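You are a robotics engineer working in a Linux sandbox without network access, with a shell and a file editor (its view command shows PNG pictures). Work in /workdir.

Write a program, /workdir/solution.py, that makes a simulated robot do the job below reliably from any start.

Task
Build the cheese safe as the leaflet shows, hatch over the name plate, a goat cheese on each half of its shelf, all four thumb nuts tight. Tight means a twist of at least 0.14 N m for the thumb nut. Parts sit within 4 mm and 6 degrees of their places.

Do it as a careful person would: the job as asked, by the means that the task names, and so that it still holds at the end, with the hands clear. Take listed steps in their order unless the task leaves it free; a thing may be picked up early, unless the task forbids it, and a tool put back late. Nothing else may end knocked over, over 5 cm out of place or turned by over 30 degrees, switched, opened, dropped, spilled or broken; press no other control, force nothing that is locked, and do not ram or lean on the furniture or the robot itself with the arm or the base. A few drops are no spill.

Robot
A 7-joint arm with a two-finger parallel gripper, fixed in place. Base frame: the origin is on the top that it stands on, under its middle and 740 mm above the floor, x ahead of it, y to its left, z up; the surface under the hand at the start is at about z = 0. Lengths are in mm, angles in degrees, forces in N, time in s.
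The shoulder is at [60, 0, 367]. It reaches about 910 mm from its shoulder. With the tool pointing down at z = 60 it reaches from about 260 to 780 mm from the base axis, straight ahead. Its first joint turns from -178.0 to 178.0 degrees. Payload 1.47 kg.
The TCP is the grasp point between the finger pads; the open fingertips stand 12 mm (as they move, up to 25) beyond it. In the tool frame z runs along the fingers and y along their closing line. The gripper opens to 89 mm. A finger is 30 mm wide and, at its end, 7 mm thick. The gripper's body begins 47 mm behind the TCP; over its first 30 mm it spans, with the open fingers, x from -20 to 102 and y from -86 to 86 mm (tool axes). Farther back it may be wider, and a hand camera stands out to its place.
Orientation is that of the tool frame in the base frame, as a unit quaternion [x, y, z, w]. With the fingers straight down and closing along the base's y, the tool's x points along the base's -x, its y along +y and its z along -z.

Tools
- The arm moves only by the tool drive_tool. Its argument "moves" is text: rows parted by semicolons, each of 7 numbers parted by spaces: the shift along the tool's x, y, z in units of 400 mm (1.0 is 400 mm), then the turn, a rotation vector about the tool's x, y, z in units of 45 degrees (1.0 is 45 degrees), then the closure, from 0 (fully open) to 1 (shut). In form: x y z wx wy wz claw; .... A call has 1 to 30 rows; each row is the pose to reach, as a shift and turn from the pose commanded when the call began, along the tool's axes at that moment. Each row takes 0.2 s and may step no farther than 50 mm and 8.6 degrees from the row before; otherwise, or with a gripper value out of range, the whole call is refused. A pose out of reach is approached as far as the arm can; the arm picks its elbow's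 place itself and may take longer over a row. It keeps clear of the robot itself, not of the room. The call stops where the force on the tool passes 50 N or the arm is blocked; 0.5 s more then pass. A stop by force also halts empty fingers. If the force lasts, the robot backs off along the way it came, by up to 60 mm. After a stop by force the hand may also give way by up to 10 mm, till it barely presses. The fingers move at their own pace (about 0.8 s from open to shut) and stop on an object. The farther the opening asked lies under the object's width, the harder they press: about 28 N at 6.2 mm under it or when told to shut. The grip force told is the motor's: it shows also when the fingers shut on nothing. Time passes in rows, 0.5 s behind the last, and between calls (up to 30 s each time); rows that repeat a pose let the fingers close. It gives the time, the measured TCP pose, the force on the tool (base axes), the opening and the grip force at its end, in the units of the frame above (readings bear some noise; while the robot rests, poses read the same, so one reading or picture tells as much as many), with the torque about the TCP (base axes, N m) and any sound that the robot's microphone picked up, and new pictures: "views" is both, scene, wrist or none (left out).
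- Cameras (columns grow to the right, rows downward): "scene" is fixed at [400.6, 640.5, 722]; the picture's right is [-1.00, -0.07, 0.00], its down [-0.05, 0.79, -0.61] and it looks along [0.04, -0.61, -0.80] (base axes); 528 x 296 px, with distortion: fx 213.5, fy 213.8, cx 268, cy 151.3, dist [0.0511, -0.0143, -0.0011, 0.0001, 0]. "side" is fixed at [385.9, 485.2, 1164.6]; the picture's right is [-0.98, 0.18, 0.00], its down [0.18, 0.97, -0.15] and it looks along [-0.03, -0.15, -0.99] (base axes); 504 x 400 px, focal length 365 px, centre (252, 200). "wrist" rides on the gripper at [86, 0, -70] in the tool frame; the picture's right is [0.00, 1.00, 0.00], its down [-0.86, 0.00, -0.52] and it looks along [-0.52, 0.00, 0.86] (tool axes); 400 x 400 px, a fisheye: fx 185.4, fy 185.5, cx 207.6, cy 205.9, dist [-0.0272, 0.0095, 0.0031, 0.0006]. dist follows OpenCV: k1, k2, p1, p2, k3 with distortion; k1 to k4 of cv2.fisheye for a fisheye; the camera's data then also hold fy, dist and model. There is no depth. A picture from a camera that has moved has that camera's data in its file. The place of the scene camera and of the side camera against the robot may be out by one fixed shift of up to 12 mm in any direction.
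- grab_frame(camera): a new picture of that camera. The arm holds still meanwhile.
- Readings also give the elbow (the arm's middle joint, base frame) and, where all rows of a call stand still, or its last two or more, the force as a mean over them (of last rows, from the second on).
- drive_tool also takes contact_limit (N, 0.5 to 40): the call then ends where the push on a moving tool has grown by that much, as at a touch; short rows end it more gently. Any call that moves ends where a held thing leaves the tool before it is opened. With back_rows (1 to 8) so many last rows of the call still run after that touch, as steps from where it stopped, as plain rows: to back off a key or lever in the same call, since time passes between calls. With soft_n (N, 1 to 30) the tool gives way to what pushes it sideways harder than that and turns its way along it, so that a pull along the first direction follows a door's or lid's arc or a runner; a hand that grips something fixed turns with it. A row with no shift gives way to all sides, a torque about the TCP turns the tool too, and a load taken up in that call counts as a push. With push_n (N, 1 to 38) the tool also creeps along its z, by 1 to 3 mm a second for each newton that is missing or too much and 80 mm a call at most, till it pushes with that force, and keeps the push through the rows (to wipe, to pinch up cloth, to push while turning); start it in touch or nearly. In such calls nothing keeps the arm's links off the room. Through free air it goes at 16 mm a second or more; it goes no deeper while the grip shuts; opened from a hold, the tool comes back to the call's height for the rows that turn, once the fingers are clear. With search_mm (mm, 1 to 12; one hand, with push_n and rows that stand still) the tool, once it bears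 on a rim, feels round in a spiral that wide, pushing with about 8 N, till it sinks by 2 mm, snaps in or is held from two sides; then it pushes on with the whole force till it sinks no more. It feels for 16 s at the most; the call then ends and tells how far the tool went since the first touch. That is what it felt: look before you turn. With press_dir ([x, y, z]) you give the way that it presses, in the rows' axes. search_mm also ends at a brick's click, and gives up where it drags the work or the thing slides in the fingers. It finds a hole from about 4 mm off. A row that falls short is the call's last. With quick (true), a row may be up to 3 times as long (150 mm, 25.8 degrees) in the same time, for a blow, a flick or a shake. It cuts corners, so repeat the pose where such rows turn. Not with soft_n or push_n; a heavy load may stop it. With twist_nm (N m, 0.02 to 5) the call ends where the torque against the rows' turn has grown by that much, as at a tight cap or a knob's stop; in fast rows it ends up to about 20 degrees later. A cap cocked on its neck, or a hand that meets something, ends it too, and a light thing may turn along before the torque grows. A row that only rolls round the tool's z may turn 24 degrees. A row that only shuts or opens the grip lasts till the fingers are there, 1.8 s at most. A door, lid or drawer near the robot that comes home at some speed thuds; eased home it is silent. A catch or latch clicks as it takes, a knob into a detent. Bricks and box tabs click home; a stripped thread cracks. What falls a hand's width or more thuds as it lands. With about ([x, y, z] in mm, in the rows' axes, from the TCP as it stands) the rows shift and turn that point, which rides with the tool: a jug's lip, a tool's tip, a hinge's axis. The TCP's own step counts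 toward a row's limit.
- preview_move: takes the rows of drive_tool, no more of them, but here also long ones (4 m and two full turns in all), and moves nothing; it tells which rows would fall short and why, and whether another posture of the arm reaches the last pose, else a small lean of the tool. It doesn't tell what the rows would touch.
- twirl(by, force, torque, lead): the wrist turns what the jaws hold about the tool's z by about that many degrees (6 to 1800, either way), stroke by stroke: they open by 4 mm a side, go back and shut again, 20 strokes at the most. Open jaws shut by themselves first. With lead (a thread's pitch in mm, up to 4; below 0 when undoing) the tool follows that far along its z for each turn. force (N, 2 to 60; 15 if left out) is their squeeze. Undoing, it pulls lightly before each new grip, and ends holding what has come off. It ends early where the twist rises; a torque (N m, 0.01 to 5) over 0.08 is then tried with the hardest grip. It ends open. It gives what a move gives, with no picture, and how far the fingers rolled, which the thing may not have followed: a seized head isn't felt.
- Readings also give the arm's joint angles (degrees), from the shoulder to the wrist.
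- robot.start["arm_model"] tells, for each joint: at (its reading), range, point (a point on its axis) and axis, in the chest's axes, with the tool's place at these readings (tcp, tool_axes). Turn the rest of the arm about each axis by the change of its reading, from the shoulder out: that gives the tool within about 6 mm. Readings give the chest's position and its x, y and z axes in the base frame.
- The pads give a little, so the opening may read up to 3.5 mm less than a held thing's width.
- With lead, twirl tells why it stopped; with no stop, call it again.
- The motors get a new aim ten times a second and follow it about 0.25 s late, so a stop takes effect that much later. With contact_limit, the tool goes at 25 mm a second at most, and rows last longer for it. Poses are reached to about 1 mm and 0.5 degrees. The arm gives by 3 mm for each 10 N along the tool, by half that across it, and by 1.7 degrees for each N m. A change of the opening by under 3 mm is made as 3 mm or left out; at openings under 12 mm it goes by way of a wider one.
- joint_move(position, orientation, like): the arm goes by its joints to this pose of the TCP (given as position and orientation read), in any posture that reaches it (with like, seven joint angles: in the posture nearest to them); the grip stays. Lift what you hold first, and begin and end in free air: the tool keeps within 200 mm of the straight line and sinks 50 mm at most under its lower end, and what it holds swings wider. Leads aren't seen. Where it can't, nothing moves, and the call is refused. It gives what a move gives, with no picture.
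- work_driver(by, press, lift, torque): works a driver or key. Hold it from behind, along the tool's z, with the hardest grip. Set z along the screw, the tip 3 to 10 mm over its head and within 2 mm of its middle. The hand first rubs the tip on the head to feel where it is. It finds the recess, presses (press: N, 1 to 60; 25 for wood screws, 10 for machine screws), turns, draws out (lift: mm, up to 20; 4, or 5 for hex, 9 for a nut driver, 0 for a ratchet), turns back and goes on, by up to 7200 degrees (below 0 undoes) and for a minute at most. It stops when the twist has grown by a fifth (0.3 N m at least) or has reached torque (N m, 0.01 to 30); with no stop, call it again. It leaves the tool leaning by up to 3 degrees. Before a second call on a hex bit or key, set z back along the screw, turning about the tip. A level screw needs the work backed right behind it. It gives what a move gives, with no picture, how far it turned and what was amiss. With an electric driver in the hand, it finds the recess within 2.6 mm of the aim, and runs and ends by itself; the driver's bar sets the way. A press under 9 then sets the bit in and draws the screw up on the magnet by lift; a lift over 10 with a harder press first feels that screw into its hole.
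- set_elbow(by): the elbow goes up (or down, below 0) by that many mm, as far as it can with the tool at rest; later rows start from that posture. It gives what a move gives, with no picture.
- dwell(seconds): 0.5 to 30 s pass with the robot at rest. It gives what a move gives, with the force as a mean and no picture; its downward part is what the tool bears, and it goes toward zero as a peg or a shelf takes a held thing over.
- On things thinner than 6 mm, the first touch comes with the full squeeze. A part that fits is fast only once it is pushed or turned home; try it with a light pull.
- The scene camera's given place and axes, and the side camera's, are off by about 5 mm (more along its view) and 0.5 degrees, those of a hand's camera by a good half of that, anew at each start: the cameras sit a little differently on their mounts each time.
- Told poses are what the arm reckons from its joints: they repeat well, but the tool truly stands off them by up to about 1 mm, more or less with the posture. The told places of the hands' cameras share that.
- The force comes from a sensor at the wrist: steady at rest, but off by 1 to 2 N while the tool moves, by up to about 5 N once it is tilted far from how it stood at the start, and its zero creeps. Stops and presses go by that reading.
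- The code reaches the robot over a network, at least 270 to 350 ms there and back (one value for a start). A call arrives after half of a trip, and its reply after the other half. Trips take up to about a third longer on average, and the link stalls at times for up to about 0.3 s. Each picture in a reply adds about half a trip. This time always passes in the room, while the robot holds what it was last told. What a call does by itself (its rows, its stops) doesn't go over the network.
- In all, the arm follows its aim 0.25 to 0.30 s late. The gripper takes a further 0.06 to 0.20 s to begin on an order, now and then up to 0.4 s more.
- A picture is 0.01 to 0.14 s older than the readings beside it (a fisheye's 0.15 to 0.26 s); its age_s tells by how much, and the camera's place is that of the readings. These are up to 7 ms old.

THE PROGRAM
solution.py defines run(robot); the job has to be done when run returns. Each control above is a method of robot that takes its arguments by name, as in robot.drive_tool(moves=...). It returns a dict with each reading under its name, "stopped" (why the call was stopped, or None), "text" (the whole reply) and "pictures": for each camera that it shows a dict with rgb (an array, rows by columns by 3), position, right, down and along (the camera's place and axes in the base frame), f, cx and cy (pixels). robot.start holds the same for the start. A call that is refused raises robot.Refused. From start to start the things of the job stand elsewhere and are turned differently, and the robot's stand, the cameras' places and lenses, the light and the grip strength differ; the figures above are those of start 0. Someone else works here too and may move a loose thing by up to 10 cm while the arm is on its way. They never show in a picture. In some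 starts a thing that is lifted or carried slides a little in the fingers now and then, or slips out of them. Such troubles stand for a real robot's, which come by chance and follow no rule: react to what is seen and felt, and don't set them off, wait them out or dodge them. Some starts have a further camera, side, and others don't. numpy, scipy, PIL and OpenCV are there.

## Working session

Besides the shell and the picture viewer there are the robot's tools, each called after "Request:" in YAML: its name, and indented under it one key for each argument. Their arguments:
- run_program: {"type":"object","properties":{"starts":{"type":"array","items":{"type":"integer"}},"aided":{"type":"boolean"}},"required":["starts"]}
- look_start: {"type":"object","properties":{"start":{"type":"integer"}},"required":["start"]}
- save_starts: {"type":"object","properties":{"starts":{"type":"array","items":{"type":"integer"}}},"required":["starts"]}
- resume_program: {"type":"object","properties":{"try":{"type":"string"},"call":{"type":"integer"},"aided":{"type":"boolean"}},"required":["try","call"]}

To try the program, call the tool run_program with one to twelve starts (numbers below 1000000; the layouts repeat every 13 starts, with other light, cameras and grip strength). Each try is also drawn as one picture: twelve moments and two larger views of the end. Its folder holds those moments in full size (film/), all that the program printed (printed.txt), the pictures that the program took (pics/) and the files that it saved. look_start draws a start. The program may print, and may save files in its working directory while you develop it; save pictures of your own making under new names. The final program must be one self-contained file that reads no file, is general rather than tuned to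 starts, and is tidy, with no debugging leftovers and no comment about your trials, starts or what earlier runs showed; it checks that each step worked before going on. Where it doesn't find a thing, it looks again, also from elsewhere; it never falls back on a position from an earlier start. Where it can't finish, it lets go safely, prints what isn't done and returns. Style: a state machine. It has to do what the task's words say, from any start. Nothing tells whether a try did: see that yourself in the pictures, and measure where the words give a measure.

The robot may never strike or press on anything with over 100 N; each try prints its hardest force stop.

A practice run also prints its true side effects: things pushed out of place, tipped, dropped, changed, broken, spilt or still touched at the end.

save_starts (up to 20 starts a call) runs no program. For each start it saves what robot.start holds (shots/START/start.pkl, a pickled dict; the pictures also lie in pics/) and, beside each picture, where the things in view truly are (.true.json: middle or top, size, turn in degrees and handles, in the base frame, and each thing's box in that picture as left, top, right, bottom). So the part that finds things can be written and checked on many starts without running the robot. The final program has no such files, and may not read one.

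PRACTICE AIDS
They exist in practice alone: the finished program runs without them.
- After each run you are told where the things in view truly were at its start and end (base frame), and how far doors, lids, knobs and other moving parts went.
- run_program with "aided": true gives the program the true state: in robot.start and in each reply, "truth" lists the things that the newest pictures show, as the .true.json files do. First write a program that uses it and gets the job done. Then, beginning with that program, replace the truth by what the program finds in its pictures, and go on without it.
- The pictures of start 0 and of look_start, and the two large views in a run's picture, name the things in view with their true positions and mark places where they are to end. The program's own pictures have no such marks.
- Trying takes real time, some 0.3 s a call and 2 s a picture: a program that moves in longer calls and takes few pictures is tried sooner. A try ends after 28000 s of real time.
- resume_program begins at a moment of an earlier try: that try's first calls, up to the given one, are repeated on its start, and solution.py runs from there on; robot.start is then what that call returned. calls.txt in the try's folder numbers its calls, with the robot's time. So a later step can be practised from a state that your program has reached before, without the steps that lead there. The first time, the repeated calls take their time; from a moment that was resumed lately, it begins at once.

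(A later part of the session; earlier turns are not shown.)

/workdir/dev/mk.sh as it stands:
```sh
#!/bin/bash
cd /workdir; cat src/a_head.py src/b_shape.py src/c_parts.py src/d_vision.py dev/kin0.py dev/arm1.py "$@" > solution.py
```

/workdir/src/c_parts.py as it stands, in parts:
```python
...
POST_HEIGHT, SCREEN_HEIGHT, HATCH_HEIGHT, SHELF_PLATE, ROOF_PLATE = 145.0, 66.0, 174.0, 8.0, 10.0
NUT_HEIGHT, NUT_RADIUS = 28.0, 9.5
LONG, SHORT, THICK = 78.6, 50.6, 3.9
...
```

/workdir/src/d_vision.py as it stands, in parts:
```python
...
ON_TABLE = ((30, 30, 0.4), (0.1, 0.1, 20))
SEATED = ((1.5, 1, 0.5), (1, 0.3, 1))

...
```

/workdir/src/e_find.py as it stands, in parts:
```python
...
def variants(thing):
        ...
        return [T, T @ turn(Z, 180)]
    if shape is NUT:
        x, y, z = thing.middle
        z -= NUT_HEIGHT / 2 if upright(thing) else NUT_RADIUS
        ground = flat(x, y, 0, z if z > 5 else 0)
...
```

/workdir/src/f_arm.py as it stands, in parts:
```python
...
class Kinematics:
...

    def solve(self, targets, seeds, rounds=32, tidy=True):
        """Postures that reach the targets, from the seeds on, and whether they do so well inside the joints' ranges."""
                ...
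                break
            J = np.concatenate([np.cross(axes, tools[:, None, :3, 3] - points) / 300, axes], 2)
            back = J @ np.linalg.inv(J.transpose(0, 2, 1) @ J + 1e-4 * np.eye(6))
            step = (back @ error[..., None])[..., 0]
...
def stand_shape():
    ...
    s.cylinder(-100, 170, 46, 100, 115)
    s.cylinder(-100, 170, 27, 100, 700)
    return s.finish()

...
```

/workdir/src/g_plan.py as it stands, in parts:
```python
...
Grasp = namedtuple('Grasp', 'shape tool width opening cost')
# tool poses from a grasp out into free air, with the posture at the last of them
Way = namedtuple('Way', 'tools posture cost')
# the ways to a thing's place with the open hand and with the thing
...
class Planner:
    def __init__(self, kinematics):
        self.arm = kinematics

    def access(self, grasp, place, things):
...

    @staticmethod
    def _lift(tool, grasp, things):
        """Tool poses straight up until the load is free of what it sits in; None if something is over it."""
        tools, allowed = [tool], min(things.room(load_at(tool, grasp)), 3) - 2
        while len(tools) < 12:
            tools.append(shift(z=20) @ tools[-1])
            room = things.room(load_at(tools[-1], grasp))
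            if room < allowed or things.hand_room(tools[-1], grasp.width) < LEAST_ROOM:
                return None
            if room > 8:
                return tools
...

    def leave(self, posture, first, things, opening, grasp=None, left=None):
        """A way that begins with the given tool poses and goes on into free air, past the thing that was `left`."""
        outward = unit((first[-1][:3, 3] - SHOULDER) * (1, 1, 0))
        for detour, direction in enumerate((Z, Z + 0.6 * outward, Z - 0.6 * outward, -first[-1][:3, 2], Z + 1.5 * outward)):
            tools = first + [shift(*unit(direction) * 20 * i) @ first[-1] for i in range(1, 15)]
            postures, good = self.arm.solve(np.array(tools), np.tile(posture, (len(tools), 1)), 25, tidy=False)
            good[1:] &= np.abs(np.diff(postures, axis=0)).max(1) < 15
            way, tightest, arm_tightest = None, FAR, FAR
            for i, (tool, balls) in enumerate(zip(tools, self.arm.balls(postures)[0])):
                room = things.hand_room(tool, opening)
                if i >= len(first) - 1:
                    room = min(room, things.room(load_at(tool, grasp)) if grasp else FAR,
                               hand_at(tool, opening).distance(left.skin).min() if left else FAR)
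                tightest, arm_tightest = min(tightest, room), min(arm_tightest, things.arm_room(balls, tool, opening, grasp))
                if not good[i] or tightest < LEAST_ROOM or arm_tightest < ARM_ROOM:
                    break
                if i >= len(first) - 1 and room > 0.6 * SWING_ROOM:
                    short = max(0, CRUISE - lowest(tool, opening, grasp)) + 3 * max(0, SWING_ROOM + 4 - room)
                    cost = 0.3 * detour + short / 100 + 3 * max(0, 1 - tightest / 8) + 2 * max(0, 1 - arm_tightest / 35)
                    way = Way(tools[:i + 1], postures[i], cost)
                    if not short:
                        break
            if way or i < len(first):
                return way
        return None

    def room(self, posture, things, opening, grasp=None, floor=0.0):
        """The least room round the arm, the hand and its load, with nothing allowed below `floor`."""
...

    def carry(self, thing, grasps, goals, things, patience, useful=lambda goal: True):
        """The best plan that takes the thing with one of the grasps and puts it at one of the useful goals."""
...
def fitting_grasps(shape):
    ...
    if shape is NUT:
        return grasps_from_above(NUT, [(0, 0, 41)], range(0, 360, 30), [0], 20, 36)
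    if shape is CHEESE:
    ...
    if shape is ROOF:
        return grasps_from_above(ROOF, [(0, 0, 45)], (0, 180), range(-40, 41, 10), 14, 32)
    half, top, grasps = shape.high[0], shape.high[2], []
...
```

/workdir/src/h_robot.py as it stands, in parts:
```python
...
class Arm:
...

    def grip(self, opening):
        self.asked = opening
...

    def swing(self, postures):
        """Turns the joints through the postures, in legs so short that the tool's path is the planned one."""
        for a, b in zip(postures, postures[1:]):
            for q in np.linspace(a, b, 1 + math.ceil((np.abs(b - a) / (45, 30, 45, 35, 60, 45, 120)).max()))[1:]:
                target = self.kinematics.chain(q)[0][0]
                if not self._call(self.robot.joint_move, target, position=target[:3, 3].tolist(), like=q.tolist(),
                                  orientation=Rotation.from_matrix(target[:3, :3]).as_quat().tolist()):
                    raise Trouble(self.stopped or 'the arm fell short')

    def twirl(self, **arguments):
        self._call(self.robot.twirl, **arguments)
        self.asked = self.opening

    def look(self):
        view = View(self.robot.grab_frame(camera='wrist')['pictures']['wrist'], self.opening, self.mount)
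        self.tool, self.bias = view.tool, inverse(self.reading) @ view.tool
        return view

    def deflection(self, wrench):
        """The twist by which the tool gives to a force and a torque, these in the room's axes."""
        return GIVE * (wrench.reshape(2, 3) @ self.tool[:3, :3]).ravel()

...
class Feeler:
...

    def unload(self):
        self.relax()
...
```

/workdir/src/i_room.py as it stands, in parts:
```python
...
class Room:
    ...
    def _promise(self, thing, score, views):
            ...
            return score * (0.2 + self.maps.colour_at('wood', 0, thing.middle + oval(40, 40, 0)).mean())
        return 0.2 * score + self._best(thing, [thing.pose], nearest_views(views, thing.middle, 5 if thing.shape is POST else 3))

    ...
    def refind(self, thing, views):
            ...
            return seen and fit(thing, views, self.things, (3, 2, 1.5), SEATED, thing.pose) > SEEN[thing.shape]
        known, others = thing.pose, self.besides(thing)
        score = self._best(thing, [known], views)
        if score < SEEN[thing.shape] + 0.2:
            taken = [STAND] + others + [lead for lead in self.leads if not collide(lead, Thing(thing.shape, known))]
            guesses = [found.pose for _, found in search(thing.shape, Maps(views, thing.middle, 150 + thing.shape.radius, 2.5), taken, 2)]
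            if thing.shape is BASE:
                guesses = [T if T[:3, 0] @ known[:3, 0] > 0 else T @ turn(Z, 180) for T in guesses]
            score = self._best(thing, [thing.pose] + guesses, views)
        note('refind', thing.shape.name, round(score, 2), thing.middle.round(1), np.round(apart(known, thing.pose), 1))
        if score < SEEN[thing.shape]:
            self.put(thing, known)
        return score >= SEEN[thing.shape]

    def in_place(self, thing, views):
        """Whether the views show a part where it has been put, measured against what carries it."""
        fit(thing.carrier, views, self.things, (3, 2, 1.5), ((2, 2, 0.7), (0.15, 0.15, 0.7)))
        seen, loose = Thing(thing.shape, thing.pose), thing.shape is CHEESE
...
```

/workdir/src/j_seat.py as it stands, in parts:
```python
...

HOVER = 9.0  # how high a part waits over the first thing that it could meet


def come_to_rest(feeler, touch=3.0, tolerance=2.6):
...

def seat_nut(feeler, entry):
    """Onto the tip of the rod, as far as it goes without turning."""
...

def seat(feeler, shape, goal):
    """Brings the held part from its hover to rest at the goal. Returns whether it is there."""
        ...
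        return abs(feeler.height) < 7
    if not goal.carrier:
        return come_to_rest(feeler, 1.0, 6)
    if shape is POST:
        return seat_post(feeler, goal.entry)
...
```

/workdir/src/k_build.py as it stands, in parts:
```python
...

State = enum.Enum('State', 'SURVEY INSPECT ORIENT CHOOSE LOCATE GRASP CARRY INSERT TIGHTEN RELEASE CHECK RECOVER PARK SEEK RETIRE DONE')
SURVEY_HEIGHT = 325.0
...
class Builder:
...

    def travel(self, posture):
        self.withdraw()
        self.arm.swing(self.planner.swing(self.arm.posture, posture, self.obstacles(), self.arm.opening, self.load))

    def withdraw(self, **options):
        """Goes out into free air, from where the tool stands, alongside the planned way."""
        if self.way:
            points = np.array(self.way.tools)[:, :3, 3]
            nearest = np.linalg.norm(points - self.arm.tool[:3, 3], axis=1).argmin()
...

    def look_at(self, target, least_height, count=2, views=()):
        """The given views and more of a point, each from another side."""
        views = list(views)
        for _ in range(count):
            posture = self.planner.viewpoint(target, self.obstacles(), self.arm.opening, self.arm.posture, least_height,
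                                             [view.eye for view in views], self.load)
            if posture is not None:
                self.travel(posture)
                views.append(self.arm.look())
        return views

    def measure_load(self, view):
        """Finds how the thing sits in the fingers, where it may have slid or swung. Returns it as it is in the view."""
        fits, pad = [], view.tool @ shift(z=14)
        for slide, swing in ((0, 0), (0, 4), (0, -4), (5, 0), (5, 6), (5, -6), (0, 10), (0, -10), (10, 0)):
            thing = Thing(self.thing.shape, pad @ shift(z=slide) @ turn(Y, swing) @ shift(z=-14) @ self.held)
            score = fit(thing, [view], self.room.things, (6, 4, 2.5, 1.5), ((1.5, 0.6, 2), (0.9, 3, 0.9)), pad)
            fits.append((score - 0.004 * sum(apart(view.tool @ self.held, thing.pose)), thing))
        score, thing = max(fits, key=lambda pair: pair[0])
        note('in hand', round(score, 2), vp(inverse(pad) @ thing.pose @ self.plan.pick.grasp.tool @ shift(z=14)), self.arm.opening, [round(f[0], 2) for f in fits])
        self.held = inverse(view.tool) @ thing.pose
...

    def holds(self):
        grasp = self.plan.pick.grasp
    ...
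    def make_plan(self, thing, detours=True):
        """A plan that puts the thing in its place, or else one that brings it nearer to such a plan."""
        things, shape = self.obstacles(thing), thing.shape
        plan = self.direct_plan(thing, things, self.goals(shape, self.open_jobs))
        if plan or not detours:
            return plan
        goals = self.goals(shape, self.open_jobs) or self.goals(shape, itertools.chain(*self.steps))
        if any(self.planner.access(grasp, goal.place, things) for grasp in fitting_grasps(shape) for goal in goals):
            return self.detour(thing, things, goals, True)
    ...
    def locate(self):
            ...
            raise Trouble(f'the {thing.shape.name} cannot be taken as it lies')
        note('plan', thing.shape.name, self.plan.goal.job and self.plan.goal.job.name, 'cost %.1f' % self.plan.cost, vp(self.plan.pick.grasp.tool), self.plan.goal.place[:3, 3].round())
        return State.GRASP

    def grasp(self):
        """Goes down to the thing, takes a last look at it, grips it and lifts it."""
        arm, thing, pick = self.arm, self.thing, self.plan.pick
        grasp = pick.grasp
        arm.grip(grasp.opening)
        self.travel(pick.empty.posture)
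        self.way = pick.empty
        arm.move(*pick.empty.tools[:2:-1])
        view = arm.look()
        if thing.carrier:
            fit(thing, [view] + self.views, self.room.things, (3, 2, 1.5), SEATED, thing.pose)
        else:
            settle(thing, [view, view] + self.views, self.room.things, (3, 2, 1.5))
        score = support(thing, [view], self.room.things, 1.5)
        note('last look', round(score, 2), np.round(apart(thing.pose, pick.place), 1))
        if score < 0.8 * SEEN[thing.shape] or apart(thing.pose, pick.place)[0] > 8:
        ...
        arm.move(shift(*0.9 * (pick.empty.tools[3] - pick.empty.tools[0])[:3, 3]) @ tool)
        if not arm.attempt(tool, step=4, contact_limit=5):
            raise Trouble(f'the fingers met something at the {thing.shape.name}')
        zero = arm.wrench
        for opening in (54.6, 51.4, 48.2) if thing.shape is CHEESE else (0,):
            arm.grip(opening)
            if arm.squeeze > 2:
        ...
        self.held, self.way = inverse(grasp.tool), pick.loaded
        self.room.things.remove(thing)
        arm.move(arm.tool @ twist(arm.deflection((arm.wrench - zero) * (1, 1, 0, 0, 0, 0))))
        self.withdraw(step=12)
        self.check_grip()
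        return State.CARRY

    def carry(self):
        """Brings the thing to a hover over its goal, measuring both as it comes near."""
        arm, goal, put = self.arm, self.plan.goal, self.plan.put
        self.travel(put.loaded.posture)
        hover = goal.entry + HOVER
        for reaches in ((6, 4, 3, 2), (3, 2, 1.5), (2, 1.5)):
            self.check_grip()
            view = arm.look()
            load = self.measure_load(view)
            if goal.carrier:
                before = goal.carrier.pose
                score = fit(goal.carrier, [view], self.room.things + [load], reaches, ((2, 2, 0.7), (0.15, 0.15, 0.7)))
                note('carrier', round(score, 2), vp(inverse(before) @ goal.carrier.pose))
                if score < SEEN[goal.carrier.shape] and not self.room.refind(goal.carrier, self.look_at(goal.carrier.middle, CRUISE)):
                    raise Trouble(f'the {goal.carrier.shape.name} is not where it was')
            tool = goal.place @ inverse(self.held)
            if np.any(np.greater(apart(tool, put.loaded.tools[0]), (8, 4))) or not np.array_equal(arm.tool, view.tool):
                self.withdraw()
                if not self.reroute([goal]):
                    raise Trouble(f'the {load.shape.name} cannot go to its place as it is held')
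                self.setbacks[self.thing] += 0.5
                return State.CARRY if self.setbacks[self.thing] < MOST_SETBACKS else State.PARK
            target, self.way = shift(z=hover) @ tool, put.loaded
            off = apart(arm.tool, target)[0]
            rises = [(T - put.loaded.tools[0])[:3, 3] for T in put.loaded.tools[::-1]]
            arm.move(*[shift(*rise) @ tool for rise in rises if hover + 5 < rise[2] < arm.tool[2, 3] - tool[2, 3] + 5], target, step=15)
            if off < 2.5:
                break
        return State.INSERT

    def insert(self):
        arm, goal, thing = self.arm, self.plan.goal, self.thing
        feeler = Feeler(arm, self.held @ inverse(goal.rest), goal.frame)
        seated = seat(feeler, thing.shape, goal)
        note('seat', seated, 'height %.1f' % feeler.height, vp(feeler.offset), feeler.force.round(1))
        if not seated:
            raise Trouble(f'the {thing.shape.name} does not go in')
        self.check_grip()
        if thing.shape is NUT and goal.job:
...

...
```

```bash
cd /workdir; cat > /tmp/e1.py <<'E'
exec(open('dev/ed.py').read())
sub('i_room',"return 0.2 * score + self._best(","return 0.2 * min(score, 1) + self._best(")
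sub('f_arm',"""    s.cylinder(-100, 170, 27, 100, 700)
""","""    s.cylinder(-100, 170, 27, 100, 420)
    s.cylinder(-100, 170, 34, 420, 1000)
""")
sub('f_arm',"""            J = np.concatenate([np.cross(axes, tools[:, None, :3, 3] - points) / 300, axes], 2)
""","""            J = self.rates(tools, points, axes)
""")
sub('f_arm',"""    def solve(self, targets""","""    @staticmethod
    def rates(tools, points, axes):
        \"\"\"How the tool shifts (in units of 300 mm) and turns with each joint.\"\"\"
        return np.concatenate([np.cross(axes, tools[:, None, :3, 3] - points) / 300, axes], 2)

    def agility(self, posture):
        \"\"\"Zero in a posture from which the tool cannot move in some direction; about 0.2 in a handy one.\"\"\"
        return np.linalg.svd(self.rates(*self.chain(posture))[0], compute_uv=False)[-1]

    def solve(self, targets""")
between('g_plan',"    def room(self, posture, things","    def carry(self",'''    def room(self, posture, things, opening, grasp=None, floor=0.0, ceiling=math.inf):
        """The least room round the arm, the hand and its load, which have to stay between two heights."""
        (balls,), (tool,) = self.arm.balls(posture)
        return min(things.hand_room(tool, opening), things.arm_room(balls, tool, opening, grasp) + 8,
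                   things.room(load_at(tool, grasp)) if grasp else FAR, lowest(tool, opening, grasp) - floor,
                   ceiling - tool[2, 3], 600 * self.arm.agility(posture))

    def swing(self, start, goal, things, opening, grasp=None):
        """Postures from one to the other, between which the joints may turn evenly (two random trees that meet)."""
        heights = [lowest(tool, opening, grasp) for tool in self.arm.chain([start, goal])[0]]
        room = functools.partial(self.room, things=things, opening=opening, grasp=grasp,
                                 floor=max(min(heights) - 2 * SWING_ROOM, 0), ceiling=max(max(heights) + 250, 650))
        ends = [(q, room(q) - 3) for q in (start, goal)]

        def length(a, b):
            return np.abs(np.radians(b - a)) @ SWEEP + 1

        def advance(a, b):
            """The farthest posture on the way from a to b that is reached freely."""
            gone, last = 0, a
            while gone < length(a, b):
                q = a + (b - a) * gone / length(a, b)
                spare = room(q) - min(SWING_ROOM, *(free + 0.06 * length(q, end) for end, free in ends))
                if spare < 0:
                    return last
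                gone, last = gone + spare + 15, q
            return b

        def aim(own, other, attempt):
            """Mostly on the way to the other tree and a little higher; later also near a branch, or with the arm stretched out."""
            spread = np.array([12, 10, 10, 12, 12, 15, 25]) * min(0.5 + attempt / 25, 3)
            q = own[0][0] + (other[0][0] - own[0][0]) * self.random.uniform() ** 2 + (0, -10, 0, 0, 0, 0, 0)
            if attempt > 30 and attempt % 3 == 1:
                q, spread = own[self.random.integers(len(own))][-1], spread / 3
            elif attempt > 30 and attempt % 3 == 2:
                q[[1, 3]], spread = (5, 105), spread / 2
            return np.clip(self.random.normal(q, spread), self.arm.low + 8, self.arm.high - 8) if attempt else start

        def grow(tree, toward):
            path = min(tree, key=lambda path: length(path[-1], toward))
            reached = advance(path[-1], toward)
            if reached is not path[-1]:
                tree.append(path + [reached])
            return path + [reached]

        trees = [[start]], [[goal]]
        for attempt in range(1200):
            order = -1 if attempt % 2 else 1
            own, other = trees[::order]
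            out = grow(own, aim(own, other, attempt))
            back = grow(other, out[-1])
            if back[-1] is out[-1]:
                path, short = (out + back[-2::-1])[::order], [start]
                while len(path) > 1:
                    path = path[next((i for i in range(len(path) - 1, 1, -1) if advance(path[0], path[i]) is path[i]), 1):]
                    short.append(path[0])
                return short
        raise Trouble('no free way for the arm')

    def viewpoint(self, target, things, opening, posture, least_height, suits, grasp=None):
        """A posture near the given one in which the camera sees the target from close by, from a place that suits."""
        tiers = itertools.product((0, 20, -20, 40, -40, 60), (0, 50, 100, 170))
        for lean, farther in sorted(tiers, key=lambda tier: abs(tier[0]) * 2 + tier[1]):
            back = min(max(110, (least_height - target[2]) / math.cos(math.radians(lean))), 260) + farther
            tools = [downward(target, yaw, lean) @ shift(z=-back) for yaw in range(0, 360, 30)]
            tools = [tool for tool in tools if things.hand_room(tool, opening) > SWING_ROOM
                     and lowest(tool, opening, grasp) > least_height - 40 and suits(apply(tool, CAMERA[:3, 3]))]
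            options = [q for tool in tools for q in self.arm.postures(tool)[:2]]
            options.sort(key=lambda q: self.arm.strain(q) + np.abs(np.radians(q - posture)) @ SWEEP / 500)
            for option in options:
                if self.room(option, things, opening, grasp) > SWING_ROOM - 4:
                    return option
        return None

''')
sub('g_plan',"        self.arm = kinematics\n","        self.arm, self.random = kinematics, np.random.default_rng(0)\n")
between('k_build',"    def look_at(self","    def measure_load",'''    def look_at(self, target, least_height, count=2, views=()):
        """The given views and more of a point, each from another side and, if that can be, with nothing in between."""
        views, screens = list(views), [thing for thing in self.room.things if thing.distance(target) > 3]

        def fresh(eye):
            return all(angle(eye - target, view.eye - target) > 24 for view in views)

        def clear(eye):
            return fresh(eye) and all(thing.distance(np.linspace(target, eye, 30)[4:]).min() > 8 for thing in screens)

        for _ in range(count):
            postures = (self.planner.viewpoint(target, self.obstacles(), self.arm.opening, self.arm.posture, least_height, suits, self.load)
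                        for suits in (clear, fresh))
            posture = next((q for q in postures if q is not None), None)
            if posture is not None:
                self.travel(posture)
                views.append(self.arm.look())
        return views

''')
between('k_build',"    def travel(self","    def withdraw",'''    def travel(self, posture):
        self.withdraw()
        for _ in range(4):
            if self.arm.swing(self.planner.swing(self.arm.posture, posture, self.obstacles(), self.arm.opening, self.load)):
                return
        raise Trouble('the arm does not take up the planned posture')

''')
between('h_robot',"    def swing(self","    def twirl",'''    def swing(self, postures):
        """Turns the joints through the postures, in legs so short that the tool's path is the planned one.
        Returns whether the arm has kept to them."""
        for a, b in zip(postures, postures[1:]):
            stops = np.linspace(a, b, 1 + math.ceil((np.abs(b - a) / (45, 30, 45, 35, 60, 45, 120)).max()))
            for before, after in itertools.pairwise(stops):
                tools = self.kinematics.chain(np.linspace(before, after, 7))[0]
                try:
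                    arrived = self._call(self.robot.joint_move, tools[-1], position=tools[-1, :3, 3].tolist(), like=after.tolist(),
                                         orientation=Rotation.from_matrix(tools[-1, :3, :3]).as_quat().tolist())
                except Trouble:
                    note('refused', before.round(), after.round())
                    arrived = self.attempt(*tools[1:])
                if self.stopped:
                    raise Trouble(self.stopped)
                if not arrived or np.abs(self.posture - after).max() > 25:
                    note('astray', arrived, self.posture, after.round())
                    return False
        return True

''')
E
python /tmp/e1.py; grep -h "stopped" runs/02[123]_*/trace.txt | sed 's/^ *\[[0-9]*\] //; s/[0-9.]\+/N/g' | sort | uniq -c | sort -rn | head -20
cat > dev/t64.py <<'E'
exec(open('/workdir/dev/common.py').read())
for run,call in (('023_start40',189),('023_start46',245)):
    b=state(run,call); pl=Planner(b.planner.arm); O=b.obstacles()
    goal=b.plan.pick.empty.posture if b.held is None else b.plan.put.loaded.posture
    op=b.plan.pick.grasp.opening if b.held is None else b.arm.opening
    print(pl.arm.agility(b.arm.posture),pl.arm.agility(goal))
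    for k in range(4):
        t=time.time()
        try: P=pl.swing(b.arm.posture,goal,O,op,b.load); print(run,len(P),'%.1f'%(time.time()-t)); 
        except Trouble: print(run,'fail %.1f'%(time.time()-t));P=[]
    print(np.array(P).round())
E
python dev/t64.py
```

```text
     59 stopped joint_move the force on the tool passed its limit at N N (the readings are from after the stop); the commanded pose is n
      7 stopped drive_tool stopped in row N: the force on the tool changed by as much as was asked; the commanded pose now lies on the ro
      5 insert: stopped in row N: the force on the tool changed by as much as was asked; the commanded pose now lies on the row's line, as far along as the tool got
      2 stopped twirl the grip shut on nothing
      2 stopped drive_tool stopped in row N: the held thing left the tool; the commanded pose is now the measured one
      1 twirl (N N N) (N -N -N N -N N N) (force: [N, -N, -N] mean force: [N, -N, N] wrist_torque: [N, N, N] opening: N finger_force: N stops so far: N, the hardest at N N fingers rolled: N strokes: N stopped: the twist at the wrist rose to the torque asked for)
      1 twirl (N -N N) (-N N -N N N N -N) (force: [N, N, N] mean force: [N, N, N] wrist_torque: [-N, N, N] opening: N finger_force: N heard: thud fingers rolled: N strokes: N stopped: the grip shut on nothing)
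      1 twirl (N -N N) (-N N -N N N N -N) (force: [N, N, N] mean force: [N, N, N] wrist_torque: [-N, N, -N] opening: N finger_force: N fingers rolled: N strokes: N stopped: the grip shut on nothing)
      1 stopped twirl the twist at the wrist rose to the torque asked for
      1 stopped joint_move the force on the tool passed its limit at N N (the readings are from after the stop); the commanded pose is 
      1 stopped joint_move the arm was blocked (hand on the robot's body); the commanded pose is now the measured one
      1 stopped joint_move the arm was blocked (arm near the robot's body); the commanded pose is now the measured one
      1 stopped drive_tool stopped in row N: the force on the tool passed its limit at N N (the readings are from after the stop); the c
      1 grasp: stopped in row N: the held thing left the tool; the commanded pose is now the measured one
      1 grasp: stopped in row N: the force on the tool passed its limit at N N (the readings are from after the stop); the commanded pose is now the measured one
      1 carry: stopped in row N: the held thing left the tool; the commanded pose is now the measured one
0.3526016060650661 0.09352601207132237
023_start40 fail 13.7
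023_start40 fail 14.9
023_start40 fail 12.4
023_start40 fail 13.9
[]
0.22705851303993763 0.4040061696769617
023_start46 fail 20.8
023_start46 fail 18.0
023_start46 fail 15.0
023_start46 fail 14.3
[]
```

```bash
cd /workdir; cat > dev/t65.py <<'E'
exec(open('/workdir/dev/common.py').read())
for run,call in (('023_start40',189),('023_start46',245)):
    b=state(run,call); pl=Planner(b.planner.arm); O=b.obstacles()
    goal=b.plan.pick.empty.posture if b.held is None else b.plan.put.loaded.posture
    op=b.plan.pick.grasp.opening if b.held is None else b.arm.opening
    q0=goal if b.held is None else b.arm.posture
    def parts(q):
        (balls,),(tool,)=pl.arm.balls(q); return np.array([O.hand_room(tool,op),O.arm_room(balls,tool,op,b.load)+8,O.room(load_at(tool,b.load)) if b.load else 60,lowest(tool,op,b.load),600*pl.arm.agility(q)]).round(),tool[:3,3].round()
    print(run,parts(q0), [(t.shape.name,t.middle.round()) for t in b.room.things if np.linalg.norm(t.middle-pl.arm.chain(q0)[0][0,:3,3])<220])
    for j in range(7):
        for d in (-8,8):
            q=q0.copy();q[j]+=d;print(j+1,d,*parts(q),end=' | ')
        print()
E
python dev/t65.py
```

```text
023_start40 (array([23., 61., 60., 67., 56.]), array([223.,  37.,  90.])) [('base', array([292., -53.,  94.])), ('tray', array([159., 188.,  10.])), ('post', array([241.,  55.,  15.])), ('nut', array([413.,  57.,   8.])), ('nut', array([166.,  21.,  10.])), ('post', array([398., -28.,  92.]))]
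1 -8 [23. 61. 60. 67. 56.] [227.  14.  90.] | 1 8 [24. 61. 60. 67. 56.] [216.  60.  90.] | 
2 -8 [19. 61. 60. 88. 38.] [260.  36. 115.] | 2 8 [-2. 52. 60. 44. 91.] [183.  39.  70.] | 
3 -8 [25. 66. 60. 66. 59.] [226.  10.  89.] | 3 8 [23. 54. 60. 68. 53.] [216.  64.  91.] | 
4 -8 [-11.  56.  60.  81.  50.] [296.  64. 107.] | 4 8 [-10.  14.  60.  59.  64.] [149.  10.  84.] | 
5 -8 [ 2. 68. 60. 67. 52.] [235.  23.  91.] | 5 8 [ 1. 56. 60. 67. 59.] [213.  53.  90.] | 
6 -8 [15. 59. 60. 78. 93.] [196.  18. 103.] | 6 8 [ 9. 59. 60. 56. 32.] [252.  58.  82.] | 
7 -8 [18. 61. 60. 67. 56.] [223.  37.  90.] | 7 8 [12. 61. 60. 67. 56.] [223.  37.  90.] | 
023_start46 (array([ 25.,  62.,  20.,  20., 136.]), array([226.,  68.,  53.])) [('tray', array([266., 152.,  10.])), ('post', array([424.,  61.,  92.]))]
1 -8 [ 21.  41.  20.  20. 136.] [234.  44.  53.] | 1 8 [ 25.  62.  11.  20. 136.] [215.  91.  53.] | 
2 -8 [ 14.  62.  18.  34. 131.] [263.  89.  81.] | 2 8 [  1.  62.  28.  -7. 153.] [187.  45.  31.] | 
3 -8 [ 19.  39.  20.  19. 121.] [237.  39.  54.] | 3 8 [ 25.  62.  10.  20. 151.] [212.  96.  53.] | 
4 -8 [  3.  61.  13.  23. 149.] [303.  99.  70.] | 4 8 [  2.  33.  12.   9. 107.] [149.  37.  47.] | 
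5 -8 [ 25.  62.  20.  20. 151.] [227.  64.  53.] | 5 8 [ 25.  62.  20.  20. 124.] [227.  72.  53.] | 
6 -8 [ 8. 62.  5.  6. 99.] [262.  69.  54.] | 6 8 [ 29.  62.   1.  19. 171.] [191.  67.  57.] | 
7 -8 [ 24.  62.  19.  19. 136.] [226.  68.  53.] | 7 8 [ 24.  62.  20.  19. 136.] [226.  68.  53.] | 
```

```bash
cd /workdir; cat > /tmp/e2.py <<'E'
exec(open('dev/ed.py').read())
between('g_plan',"    def leave(self","    def room(self, posture",'''    def leave(self, posture, first, things, opening, grasp=None, left=None):
        """A way that begins with the given tool poses and goes on into free air, past the thing that was `left`."""
        outward, ways = unit((first[-1][:3, 3] - SHOULDER) * (1, 1, 0)), []
        for detour, direction in enumerate((Z, Z + 0.6 * outward, Z - 0.6 * outward, -first[-1][:3, 2], Z + 1.5 * outward)):
            tools = first + [shift(*unit(direction) * 20 * i) @ first[-1] for i in range(1, 15)]
            postures, good = self.arm.solve(np.array(tools), np.tile(posture, (len(tools), 1)), 25, tidy=False)
            good[1:] &= np.abs(np.diff(postures, axis=0)).max(1) < 15
            tightest, arm_tightest, cramped = FAR, FAR, math.inf
            for i, (tool, balls) in enumerate(zip(tools, self.arm.balls(postures)[0])):
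                room = things.hand_room(tool, opening)
                if i >= len(first) - 1:
                    room = min(room, things.room(load_at(tool, grasp)) if grasp else FAR,
                               hand_at(tool, opening).distance(left.skin).min() if left else FAR)
                tightest, arm_tightest = min(tightest, room), min(arm_tightest, things.arm_room(balls, tool, opening, grasp))
                if not good[i] or tightest < LEAST_ROOM or arm_tightest < ARM_ROOM:
                    break
                if i >= len(first) - 1 and room > 0.7 * SWING_ROOM:
                    cramped = max(0, CRUISE - lowest(tool, opening, grasp)) / 100 + max(0, SWING_ROOM + 4 - room) / 6
                    cost = 0.3 * detour + cramped + 3 * max(0, 1 - tightest / 8) + 2 * max(0, 1 - arm_tightest / 35)
                    ways.append(Way(tools[:i + 1], postures[i], cost, cramped))
                    if not cramped:
                        break
            if cramped < 0.8 or i < len(first):
                break
        return min(ways, key=lambda way: way.cost + way.cramped, default=None)

''')
sub('g_plan',"""# tool poses from a grasp out into free air, with the posture at the last of them
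Way = namedtuple('Way', 'tools posture cost')""","""# tool poses from a grasp out into free air, the posture at the last of them, their drawbacks, and how cramped the end still is
Way = namedtuple('Way', 'tools posture cost cramped', defaults=[0])""")
sub('g_plan',"free + 0.06 * length","free + 0.03 * length")
E
python /tmp/e2.py
cat > dev/t64.py <<'E'
exec(open('/workdir/dev/common.py').read())
for run,call in (('023_start40',189),('023_start46',235)):
    b=state(run,call); pl=b.planner=Planner(b.planner.arm); t=time.time();p=b.make_plan(b.thing); print('plan %.1f s cost %.1f'%(time.time()-t,p.cost))
    for w in (p.pick.empty,p.pick.loaded,p.put.loaded,p.put.empty): print(w.posture.round(),w.tools[-1][:3,3].round(),'%.1f %.1f'%(w.cost,w.cramped))
    for a,c,O,op,g in ((b.arm.posture,p.pick.empty.posture,b.obstacles(),p.pick.grasp.opening,None),(p.pick.loaded.posture,p.put.loaded.posture,b.obstacles(b.thing),30,p.pick.grasp)):
      for k in range(2):
        t=time.time()
        try: P=pl.swing(a,c,O,op,g); print(run,len(P),'%.1f'%(time.time()-t)); 
        except Trouble: print(run,'fail %.1f'%(time.time()-t));P=[]
E
python dev/t64.py
```

```text
Traceback (most recent call last):
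  File "/workdir/dev/t64.py", line 3, in <module>
    b=state(run,call); pl=b.planner=Planner(b.planner.arm); t=time.time();p=b.make_plan(b.thing); print('plan %.1f s cost %.1f'%(time.time()-t,p.cost))
                                                                                                                                               ^^^^^^
AttributeError: 'NoneType' object has no attribute 'cost'
```

```bash
cd /workdir; sed -i "s/p=b.make_plan(b.thing); /p=b.make_plan(b.thing)\n    if not p: print(run,'none');continue\n    /" dev/t64.py; python dev/t64.py; cat > dev/t66.py <<'E'
exec(open('/workdir/dev/common.py').read())
b=state('023_start40',189); pl=b.planner=Planner(b.planner.arm);K=[t for t in b.room.things if t is not b.thing];O=Obstacles(K)
print(Counter(why(pl,g,b.thing.pose,K,O) for g in moving_grasps(b.thing)))
im=plan_view(K,b.thing.middle,260,520,[b.thing.skin]);cv2.imwrite('v/a.png',im[:,:,::-1])
E
python dev/t66.py
```

```text
023_start40 none
plan 5.4 s cost 4.9
[ 32. -43. -15. 163.  -4.  78.  21.] [216.  67. 251.] 0.3 0.0
[ 40.   9. -19. 125.  10.  65.  12.] [413. 165. 208.] 2.4 0.3
[  63.   35.   21.   92.   17.  119. -153.] [ 29. 355. 301.] 0.0 0.0
[  65.   47.   19.   82.   13.  117. -154.] [ 48. 388. 234.] 0.0 0.0
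023_start46 2 0.0
023_start46 2 0.0
023_start46 3 0.3
023_start46 3 0.3
Counter({'base': 88, 'table': 60, 'stand': 48, 'tray': 12, 'short': 10, 'loaded': 6, 'rack': 6})
```

View /workdir/v/a.png

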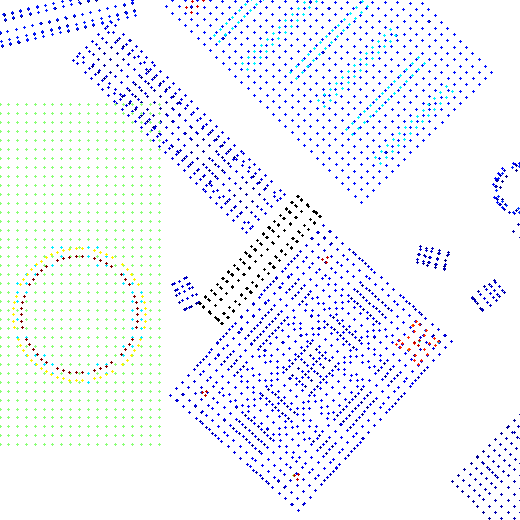

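```bash
cd /workdir; grep -n "plan post\|refind post\|: " runs/023_start40/trace.txt | cut -c1-150 | head -30
```

```text
14:  [76] refind post 0.87 (240.2 55.6 15.8) (1.4 88.5)
16:  [85] refind post 0.91 (-84.7 315.6 14.6) (1.3 90.8)
18:  [90] refind post 0.77 (207.6 431.7 72.9) (0.9 0.3)
20:  [94] refind post 0.85 (42 297.7 14.9) (0.8 0.9)
38:  [136] refind post 0.77 (207.1 431.5 72.3) (0.7 0.4)
39:  [136] plan post front right post cost 1.5 (0 0 135 0 180 0) (398 -28 20)
56:  [189] refind post 0.83 (240.6 54.8 15.3) (1.1 87.8)
57:  [189] plan post None cost 11.7 (-34.6 -0 47.5 -0 90 0) (120 460 145)
59:grasp: no free way for the arm
63:  [198] refind post 0.89 (240.6 54.8 15.5) (0.2 90)
64:  [198] plan post None cost 11.6 (0 -34.6 47.5 -69.28 69.28 69.28) (120 460 145)
66:grasp: no free way for the arm
70:  [207] refind post 0.84 (240.5 55 15.6) (0.1 89.9)
71:  [207] plan post None cost 11.6 (-34.6 -0 47.5 -0 90 0) (120 460 145)
73:grasp: no free way for the arm
77:  [214] refind post 0.9 (41.9 297.8 14.8) (0.4 1)
78:  [214] plan post None cost 3.4 (0 -17.67 55.64 -83.74 -83.74 -58.63) (40 440 0)
90:  [248] refind post 0.75 (40.6 440 72.6) (0.9 89.5)
91:  [248] plan post back right post cost 1.7 (0 0 135 180 0 0) (306 55 20)
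108:  [298] refind post 0.89 (-84 315.9 15.3) (1.2 0.8)
109:  [298] plan post None cost 3.0 (0 17.67 105.64 83.74 -83.74 58.63) (-20 440 0)
121:  [332] refind post 0.78 (-19 439.9 72.4) (1.1 0.9)
122:  [332] plan post front left post cost 2.7 (0 0 135 0 180 0) (277 -162 20)
139:  [385] refind post 0.89 (240.4 55.5 15.2) (0.7 89)
140:locate: the post cannot be taken as it lies
156:carry: the base is not where it was
162:carry: the base is not where it was
168:carry: the base is not where it was
188:carry: the base is not where it was
194:carry: the base is not where it was
```

```bash
cd /workdir; sed -i 's/room > 0.7 \* SWING_ROOM/room > 0.6 * SWING_ROOM/' src/g_plan.py; python dev/t64.py | head -9; sed -n 140,175p runs/023_start40/trace.txt | cut -c1-170
```

```text
plan 1.8 s cost 13.6
[ -3.   7.  23. 160. 164. -13. -12.] [223.  37.  90.] 4.6 2.8
[ -3.   7.  23. 160. 164. -13. -12.] [223.  37.  90.] 5.9 3.9
[ 82.  39.  44. 109. -82. 127. 149.] [ 85. 460. 318.] 0.0 0.0
[ 88.  48.  43. 102. -81. 131. 153.] [ 45. 460. 278.] 0.0 0.0
023_start40 5 8.1
023_start40 fail 13.6
023_start40 fail 14.7
023_start40 fail 13.6
locate: the post cannot be taken as it lies
RECOVER call 385 t 691 cpu 89
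CHOOSE call 386 t 693 cpu 89
no part of this step can be taken
skipped back left post
CHOOSE call 386 t 693 cpu 91
LOCATE call 386 t 693 cpu 93
  [392] refind roof 0.85 (568.2 -186.3 20.7) (0.7 0.3)
  [392] plan roof roof cost 1.0 (0 0 45 0 180 0) (292 -53 165)
GRASP call 392 t 706 cpu 93
  [396] last look 0.94 (0.6 0.3)
  [399] grip 14.1 27.8 (-0.6 -0.1 0.1 -0.04 -0.05 -0.01)
CARRY call 401 t 726 cpu 93
  [405] in hand 0.84 (-0.34 0.11 0.44 0.16 -0.36 -0) 14.1 (0.84 0.33 0.72 0.57 0.31 0.24 0.18 0.21 0.3)
  [405] carrier 0 (-0 0 -0 0 0 -0)
  [410] refind base 0.16 (502.2 -234.3 93.6) (277.5 83.8)
carry: the base is not where it was
RECOVER call 410 t 738 cpu 95
CARRY call 411 t 741 cpu 95
  [413] in hand 0.85 (-0.33 0.09 0.42 0.12 -0.37 0.02) 14.1 (0.85 0.47 0.75 0.57 0.43 0.25 0.17 0.16 0.25)
  [413] carrier 0 (-0 -0 -0 0 0 -0)
  [418] refind base 0.21 (526.1 -217.1 92.9) (286.6 5.6)
carry: the base is not where it was
RECOVER call 418 t 751 cpu 97
CARRY call 419 t 754 cpu 97
  [421] in hand 0.85 (-0.41 0.12 0.43 0.11 -0.31 0.02) 14.1 (0.85 0.73 0.74 0.56 0.48 0.24 0.19 0.16 0.3)
  [421] carrier 0 (-0 -0 -0 0 0 -0)
  [426] refind base 0.2 (493.6 -192.5 94.2) (245.3 4.5)
carry: the base is not where it was
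RECOVER call 426 t 764 cpu 98
PARK call 427 t 766 cpu 98
CARRY call 427 t 766 cpu 98
  [430] in hand 0.84 (-0.31 0.05 0.21 0.03 -0.42 0.06) 14.1 (0.84 0.64 0.72 0.61 0.4 0.23 0.19 0.18 0.23)
  [432] in hand 0.87 (-0.34 0.01 0.17 -0.01 -0.43 0.05) 14.1 (0.87 0.78 0.7 0.54 0.48 0.21 0.21 0.14 0.2)
INSERT call 433 t 780 cpu 99
  [441] rest True 0.3 (-0.4 0.3 2.1)
```

```bash
cd /workdir; cat > /tmp/e3.py <<'E'
exec(open('dev/ed.py').read())
sub('c_parts',"NUT_HEIGHT, NUT_RADIUS = 28.0, 9.5","NUT_HEIGHT, NUT_RADIUS, PITCH = 28.0, 9.5, 1.0")
sub('g_plan',"[(0, 0, 41)], range(0, 360, 30), [0], 20, 36)","[(0, 0, 32)], range(0, 360, 30), [0], 19, 34)")
sub('g_plan',"[(0, 0, 45)], (0, 180)","[(0, 0, 40)], (0, 180)")
sub('g_plan',"    def carry(self, thing, grasps","""    def free_roll(self, posture, things, opening, sign):
        \"\"\"How far the hand can roll that way about its own axis.\"\"\"
        postures = posture + np.outer(sign * np.arange(5, 360, 5), np.eye(7)[6])
        free = (self.arm.low[6] + 7 < q[6] < self.arm.high[6] - 7 and things.hand_room(tool, opening) > 4
                and things.arm_room(balls, tool, opening) > ARM_ROOM for q, balls, tool in zip(postures, *self.arm.balls(postures)))
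        return 5 * len(list(itertools.takewhile(bool, free)))

    def carry(self, thing, grasps""")
sub('h_robot',"    def grip(self, opening):","""    def roll(self, degrees):
        self.move(*(self.tool @ turn(Z, degrees * share) for share in (0.25, 0.5, 0.75, 1)))

    def grip(self, opening):""")
sub('h_robot',"    def unload(self):","""    def screw(self, degrees, push):
        \"\"\"Turns the part clockwise while it bears down lightly.\"\"\"
        n = math.ceil(degrees / 45)
        for _ in range(n):
            self.relax()
            sink = np.clip(GIVE[2] * (push - self.force[2]), -1, 1) + PITCH * degrees / n / 360
            self.go(shift(z=-sink) @ self.part @ turn(Z, -degrees / n))
            note('screw', round(self.height, 2), self.force, (self.arm.wrench - self.zero)[3:], self.offset[:2, 3], self.is_fast())

    def is_fast(self):
        \"\"\"Whether the part withstands a light pull.\"\"\"
        part = self.part
        self.go(shift(z=GIVE[2] * self.force[2] + 1.3) @ part)
        pull = -self.force[2]
        note('pull', pull)
        self.go(part)
        return pull > 1.5

    def unload(self):""")
between('j_seat',"def seat_nut(","def seat(feeler",'''def start_nut(feeler, back, ahead):
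    """Onto the tip of the rod and round by most of a turn without letting go; the hand may roll so far `back` and `ahead`.
    Returns whether the thread has taken."""
    first = feeler.part
    for offset in [LEVEL] + lattice((1.8, 1.8, 1), (2.6, 2.6, 0)):
        height = feeler.part[2, 3] + 4
        feeler.go(pose(feeler.part[:3, :3], (0, 0, height)))
        feeler.go(*(pose((first @ turn(Z, a))[:3, :3], (0, 0, height)) for a in np.linspace(0 if offset is LEVEL else -ahead, back, 5)), offset=offset)
        feeler.zero = feeler.arm.wrench
        landed = not feeler.lower(shift(z=-height - 3) @ feeler.part, 1.2, 2.5)
        note('nut at', landed, round(feeler.height, 2), feeler.force, offset[:2, 3], feeler.offset[:2, 3], back, ahead)
        if not landed:
            return False
        feeler.screw(back + ahead, 3)
        if feeler.is_fast():
            return True
    return False


''')
sub('j_seat',"""    if not goal.carrier:
        return come_to_rest(feeler, 1.0, 6)
""","""    if not goal.carrier:
        return come_to_rest(feeler, 1.0, UNSEEN_SLIDE + 2 if shape is NUT else 6)
""")
sub('j_seat',"""    if shape is NUT:
        return seat_nut(feeler, goal.entry)
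""","")
sub('j_seat',"could meet\n","could meet\nUNSEEN_SLIDE = 11.0  # and how much higher a nut does, which the fingers hide too much to measure it\n")

between('k_build',"        if not arm.attempt(tool, step=4, contact_limit=5):","        zero = arm.wrench\n        for opening","""        if not arm.attempt(tool, step=4, contact_limit=5):
            raise Trouble(f'the fingers met something at the {thing.shape.name}')
        if thing.shape is NUT and self.plan.goal.job and not thing.carrier:
            self.centre_nut()
""")
sub('k_build',"""        self.room.things.remove(thing)
        arm.move(arm.tool @ twist(arm.deflection((arm.wrench - zero) * (1, 1, 0, 0, 0, 0))))
""","""        self.room.things.remove(thing)
        arm.move(arm.tool @ twist(arm.deflection((arm.wrench - zero) * (1, 1, 0, 0, 0, 0))))
        if thing.shape is NUT and thing.carrier:
            return State.THREAD
""")
sub('k_build',"    def holds(self):","""    def centre_nut(self):
        \"\"\"Shuts the jaws on the nut crosswise once, so that the grip proper finds it on the tool's axis.\"\"\"
        arm, opening, things = self.arm, self.arm.asked, self.obstacles(self.thing)
        room, sign = max((self.planner.free_roll(arm.posture, things, opening, sign), sign) for sign in (1, -1))
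        note('centre', room)
        if room >= 70:
            arm.roll(sign * min(room, 90))
            arm.grip(0)
            arm.grip(opening)
            arm.roll(-sign * min(room, 90))

    def holds(self):""")
sub('k_build',"""        note('plan', thing.shape.name, self.plan.goal.job and self.plan.goal.job.name, 'cost %.1f' % self.plan.cost, vp(self.plan.pick.grasp.tool), self.plan.goal.place[:3, 3].round())
        return State.GRASP
""","""        note('plan', thing.shape.name, self.plan.goal.job and self.plan.goal.job.name, 'cost %.1f' % self.plan.cost, vp(self.plan.pick.grasp.tool), self.plan.goal.place[:3, 3].round())
        return State.SIGHT if thing.shape is ROOF and self.plan.goal.job else State.GRASP

    def sight(self):
        \"\"\"Measures the safe from where the hand will hold the roof, which then hides it.\"\"\"
        arm, goal, way = self.arm, self.plan.goal, self.plan.put.loaded
        if not self.room.refind(goal.carrier, self.look_at(goal.carrier.middle, CRUISE)):
            raise Trouble('the base is not where it was')
        if apart(goal.place, self.plan.put.place)[0] > 8:
            return State.LOCATE
        self.travel(way.posture)
        self.way = way
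        arm.move(*way.tools[:1:-1])
        before = goal.carrier.pose
        score = fit(goal.carrier, [arm.look()], self.room.things, (3, 2, 1.5, 1.5), MEASURED)
        note('sight', round(score, 2), vp(inverse(before) @ goal.carrier.pose))
        return State.GRASP
""")
between('k_build',"    def carry(self):","    def release(self):",'''    def carry(self):
        """Brings the thing to a hover over its goal, measuring both as it comes near."""
        arm, goal, put, shape = self.arm, self.plan.goal, self.plan.put, self.thing.shape
        self.travel(put.loaded.posture)
        hover = goal.entry + HOVER + UNSEEN_SLIDE * (shape is NUT)
        for reaches in ((6, 4, 3, 2), (3, 2, 1.5), (2, 1.5)):
            self.check_grip()
            view = arm.look()
            load = Thing(NUT, view.tool @ self.held) if shape is NUT else self.measure_load(view)
            if goal.carrier and shape is not ROOF:
                before = goal.carrier.pose
                score = fit(goal.carrier, [view], self.room.things + [load], reaches, MEASURED)
                note('carrier', round(score, 2), vp(inverse(before) @ goal.carrier.pose))
                if score < SEEN[goal.carrier.shape] and not self.room.refind(goal.carrier, self.look_at(goal.carrier.middle, CRUISE)):
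                    raise Trouble(f'the {goal.carrier.shape.name} is not where it was')
            tool = goal.place @ inverse(self.held)
            if np.any(np.greater(apart(tool, put.loaded.tools[0]), (8, 4))) or not np.array_equal(arm.tool, view.tool):
                self.withdraw()
                if not self.reroute([goal]):
                    raise Trouble(f'the {shape.name} cannot go to its place as it is held')
                self.setbacks[self.thing] += 0.5
                return State.CARRY if self.setbacks[self.thing] < MOST_SETBACKS else State.PARK
            target, self.way = shift(z=hover) @ tool, put.loaded
            off = apart(arm.tool, target)[0]
            rises = [(T - put.loaded.tools[0])[:3, 3] for T in put.loaded.tools[::-1]]
            arm.move(*[shift(*rise) @ tool for rise in rises if hover + 5 < rise[2] < arm.tool[2, 3] - tool[2, 3] + 5], target, step=15)
            if off < 2.5:
                break
        return State.THREAD if shape is NUT and goal.job else State.INSERT

    def insert(self):
        arm, goal, thing = self.arm, self.plan.goal, self.thing
        feeler = Feeler(arm, self.held @ inverse(goal.rest), goal.frame)
        seated = seat(feeler, thing.shape, goal)
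        note('seat', seated, 'height %.1f' % feeler.height, vp(feeler.offset), feeler.force.round(1))
        if not seated:
            raise Trouble(f'the {thing.shape.name} does not go in')
        self.check_grip()
        feeler.unload()
        return State.RELEASE

    def thread(self):
        """Starts the nut on its rod."""
        arm, goal = self.arm, self.plan.goal
        feeler = Feeler(arm, self.held @ inverse(goal.rest), goal.frame)
        if not start_nut(feeler, *(self.planner.free_roll(arm.posture, self.obstacles(), arm.opening, sign) for sign in (-1, 1))):
            raise Trouble('the thread does not take the nut')
        feeler.unload()
        return State.TIGHTEN

    def tighten(self):
        """Runs the nut down its rod, then feels whether it takes the twist."""
        arm, top = self.arm, self.arm.tool[2, 3]
        for _ in range(4):
            arm.twirl(by=1800, force=20, torque=TIGHT, lead=PITCH)
            note('twirl', arm.tool[:3, 3], arm.posture, arm.wrench, top - arm.tool[2, 3])
            if arm.stopped:
                break
        arm.grip(0)
        self.check_grip()
        zero, twisted = arm.wrench, 0
        for _ in range(8):
            arm.roll(0.5)
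            twisted = (zero - arm.wrench)[3:] @ arm.tool[:3, 2]
            note('twist', arm.opening, (arm.wrench - zero).round(3))
            if twisted > 0.85 * TIGHT:
                return State.RELEASE
        raise Trouble('the nut does not get tight')

''')
sub('k_build',"LOCATE GRASP CARRY INSERT TIGHTEN","LOCATE SIGHT GRASP CARRY INSERT THREAD TIGHTEN")
sub('d_vision',"SEATED = (","MEASURED = ((2, 2, 0.7), (0.15, 0.15, 0.7))\nSEATED = (")
sub('i_room',"(3, 2, 1.5), ((2, 2, 0.7), (0.15, 0.15, 0.7)))","(3, 2, 1.5), MEASURED)")
sub('k_build',"""        things, shape = self.obstacles(thing), thing.shape
        plan = self.direct_plan(thing, things, self.goals(shape, self.open_jobs))
""","""        things, shape = self.obstacles(thing), thing.shape
        goals = self.goals(shape, self.open_jobs)
        if shape is NUT and thing.carrier:  # it stays on the rod that it is on
            goals, detours = [goal for goal in goals if apart(goal.place, thing.pose)[0] < 20], False
        plan = self.direct_plan(thing, things, goals)
""")
sub('k_build',"""        goals = self.goals(shape, self.open_jobs) or self.goals(shape, itertools.chain(*self.steps))
""","""        goals = goals or self.goals(shape, itertools.chain(*self.steps))
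""")
sub('k_build',"""        if self.held is not None and self.holds():
            self.withdraw(step=8)
""","""        if self.held is not None and self.holds():
            if self.way and not arm.attempt(shift(z=8) @ arm.tool, step=1, contact_limit=8) and thing.shape is NUT:
                return State.RELEASE
            self.withdraw(step=8)
""")
between('i_room',"        known, others = thing.pose, self.besides(thing)","        note('refind'","""        known, others = thing.pose, self.besides(thing)
        score = self._best(thing, [known], views)
        if score < SEEN[thing.shape] + 0.2:
            there, was = thing.pose, Thing(thing.shape, known)
            taken = [STAND] + others + [lead for lead in self.leads if not collide(lead, was)]
            guesses = [found.pose for _, found in search(thing.shape, Maps(views, was.middle, 150 + thing.shape.radius, 2.5), taken, 3)
                       if np.linalg.norm(found.middle - was.middle) < 170]
            if thing.shape is BASE:
                guesses = [T if T[:3, 0] @ known[:3, 0] > 0 else T @ turn(Z, 180) for T in guesses]
            elsewhere = self._best(thing, guesses, views) if guesses else 0
            if elsewhere > max(score, SEEN[thing.shape]) + 0.08 * (np.linalg.norm(thing.middle - was.middle) > 15):
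                score = elsewhere
            else:
                self.put(thing, there)
""")
E
python /tmp/e3.py; cat dev/smoke.py | head -40; cat dev/replay.py | head -30
```

```text
# offline smoke test of the seat routines and tighten with a fake arm
exec(open('/workdir/dev/common.py').read())
class FA:
    wrench=np.zeros(6);tool=downward((400,0,200),0);n=0
    def move(s,*T,**o): s.tool=T[-1];s.n+=1;s.wrench=np.r_[0,0,max(0,-(s.tool@held)[2,3])/0.3,0,0,0]
    deflection=Arm.deflection
for st in leaflet_steps():
    j=st[0];g=fitting_grasps(j.shape)[0];held=inverse(g.tool);a=FA();a.tool=shift(400,0,j.entry+HOVER)@g.tool
    f=Feeler(a,held,shift(400));print(j.name,seat(f,j.shape,Goal(j,1,j.seat,LEVEL,j.entry)),a.n)
# offline: run the survey on the recorded replies of a run; saves the state after it to dev/sv/<layout>.pkl
exec(open('/workdir/dev/common.py').read())
class Replay:
    class Refused(Exception): pass
    def __init__(s,run):
        n=int(run.split('start')[1]); s.start=pickle.load(open('/workdir/shots/%d/start.pkl'%(n%13),'rb'))
        s.L=pickle.load(open('/workdir/runs/%s/log.pkl'%run,'rb'))[0]; s.tag=glob.glob('/workdir/runs/%s/tag_*'%run)[0].split('tag_')[1]
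def survey_state(run):
    r=Replay(run); b=load_state('/workdir/runs/%s/st/0_SURVEY.pkl'%run,r)[0]
    op=pickle.load(open('/workdir/runs/%s/log.pkl'%run,'rb'))[1]; I=sorted(picture_index(r.tag))
    n=next((i+1 for i in range(len(I)-1) if i>20 and I[i+1]-I[i]>3),len(I))
    V=[View(find_picture((r.tag,c)),op[c],b.arm.mount) for c in I[:n]]
    calibrate(V); b.room.find_fixtures(V)
    calibrate(V,[t for t in b.room.things if t.shape in (BASE,ROOF,SHELF,TRAY)])
    b.room.find_leads(V); b.views=V; b.surveys=1
    b.arm._read([d for c,nm,kw,d in r.L if c<=I[n-1] and isinstance(d,dict) and 'position' in d][-1]); b.arm.tool=V[-1].tool; b.arm.asked=FULLY_OPEN
    return b
if __name__=='__main__' and len(sys.argv)>1:
    os.makedirs('/workdir/dev/sv',exist_ok=True)
    for run in sys.argv[1:]:
        print('==',run); b=survey_state(run); name_plate_score(b.room.one(BASE),b.views,b.room.things)
        b.arm.robot=None; save_state(b,State.INSPECT,'/workdir/dev/sv/%d.pkl'%(int(run.split('start')[1])%13))
```

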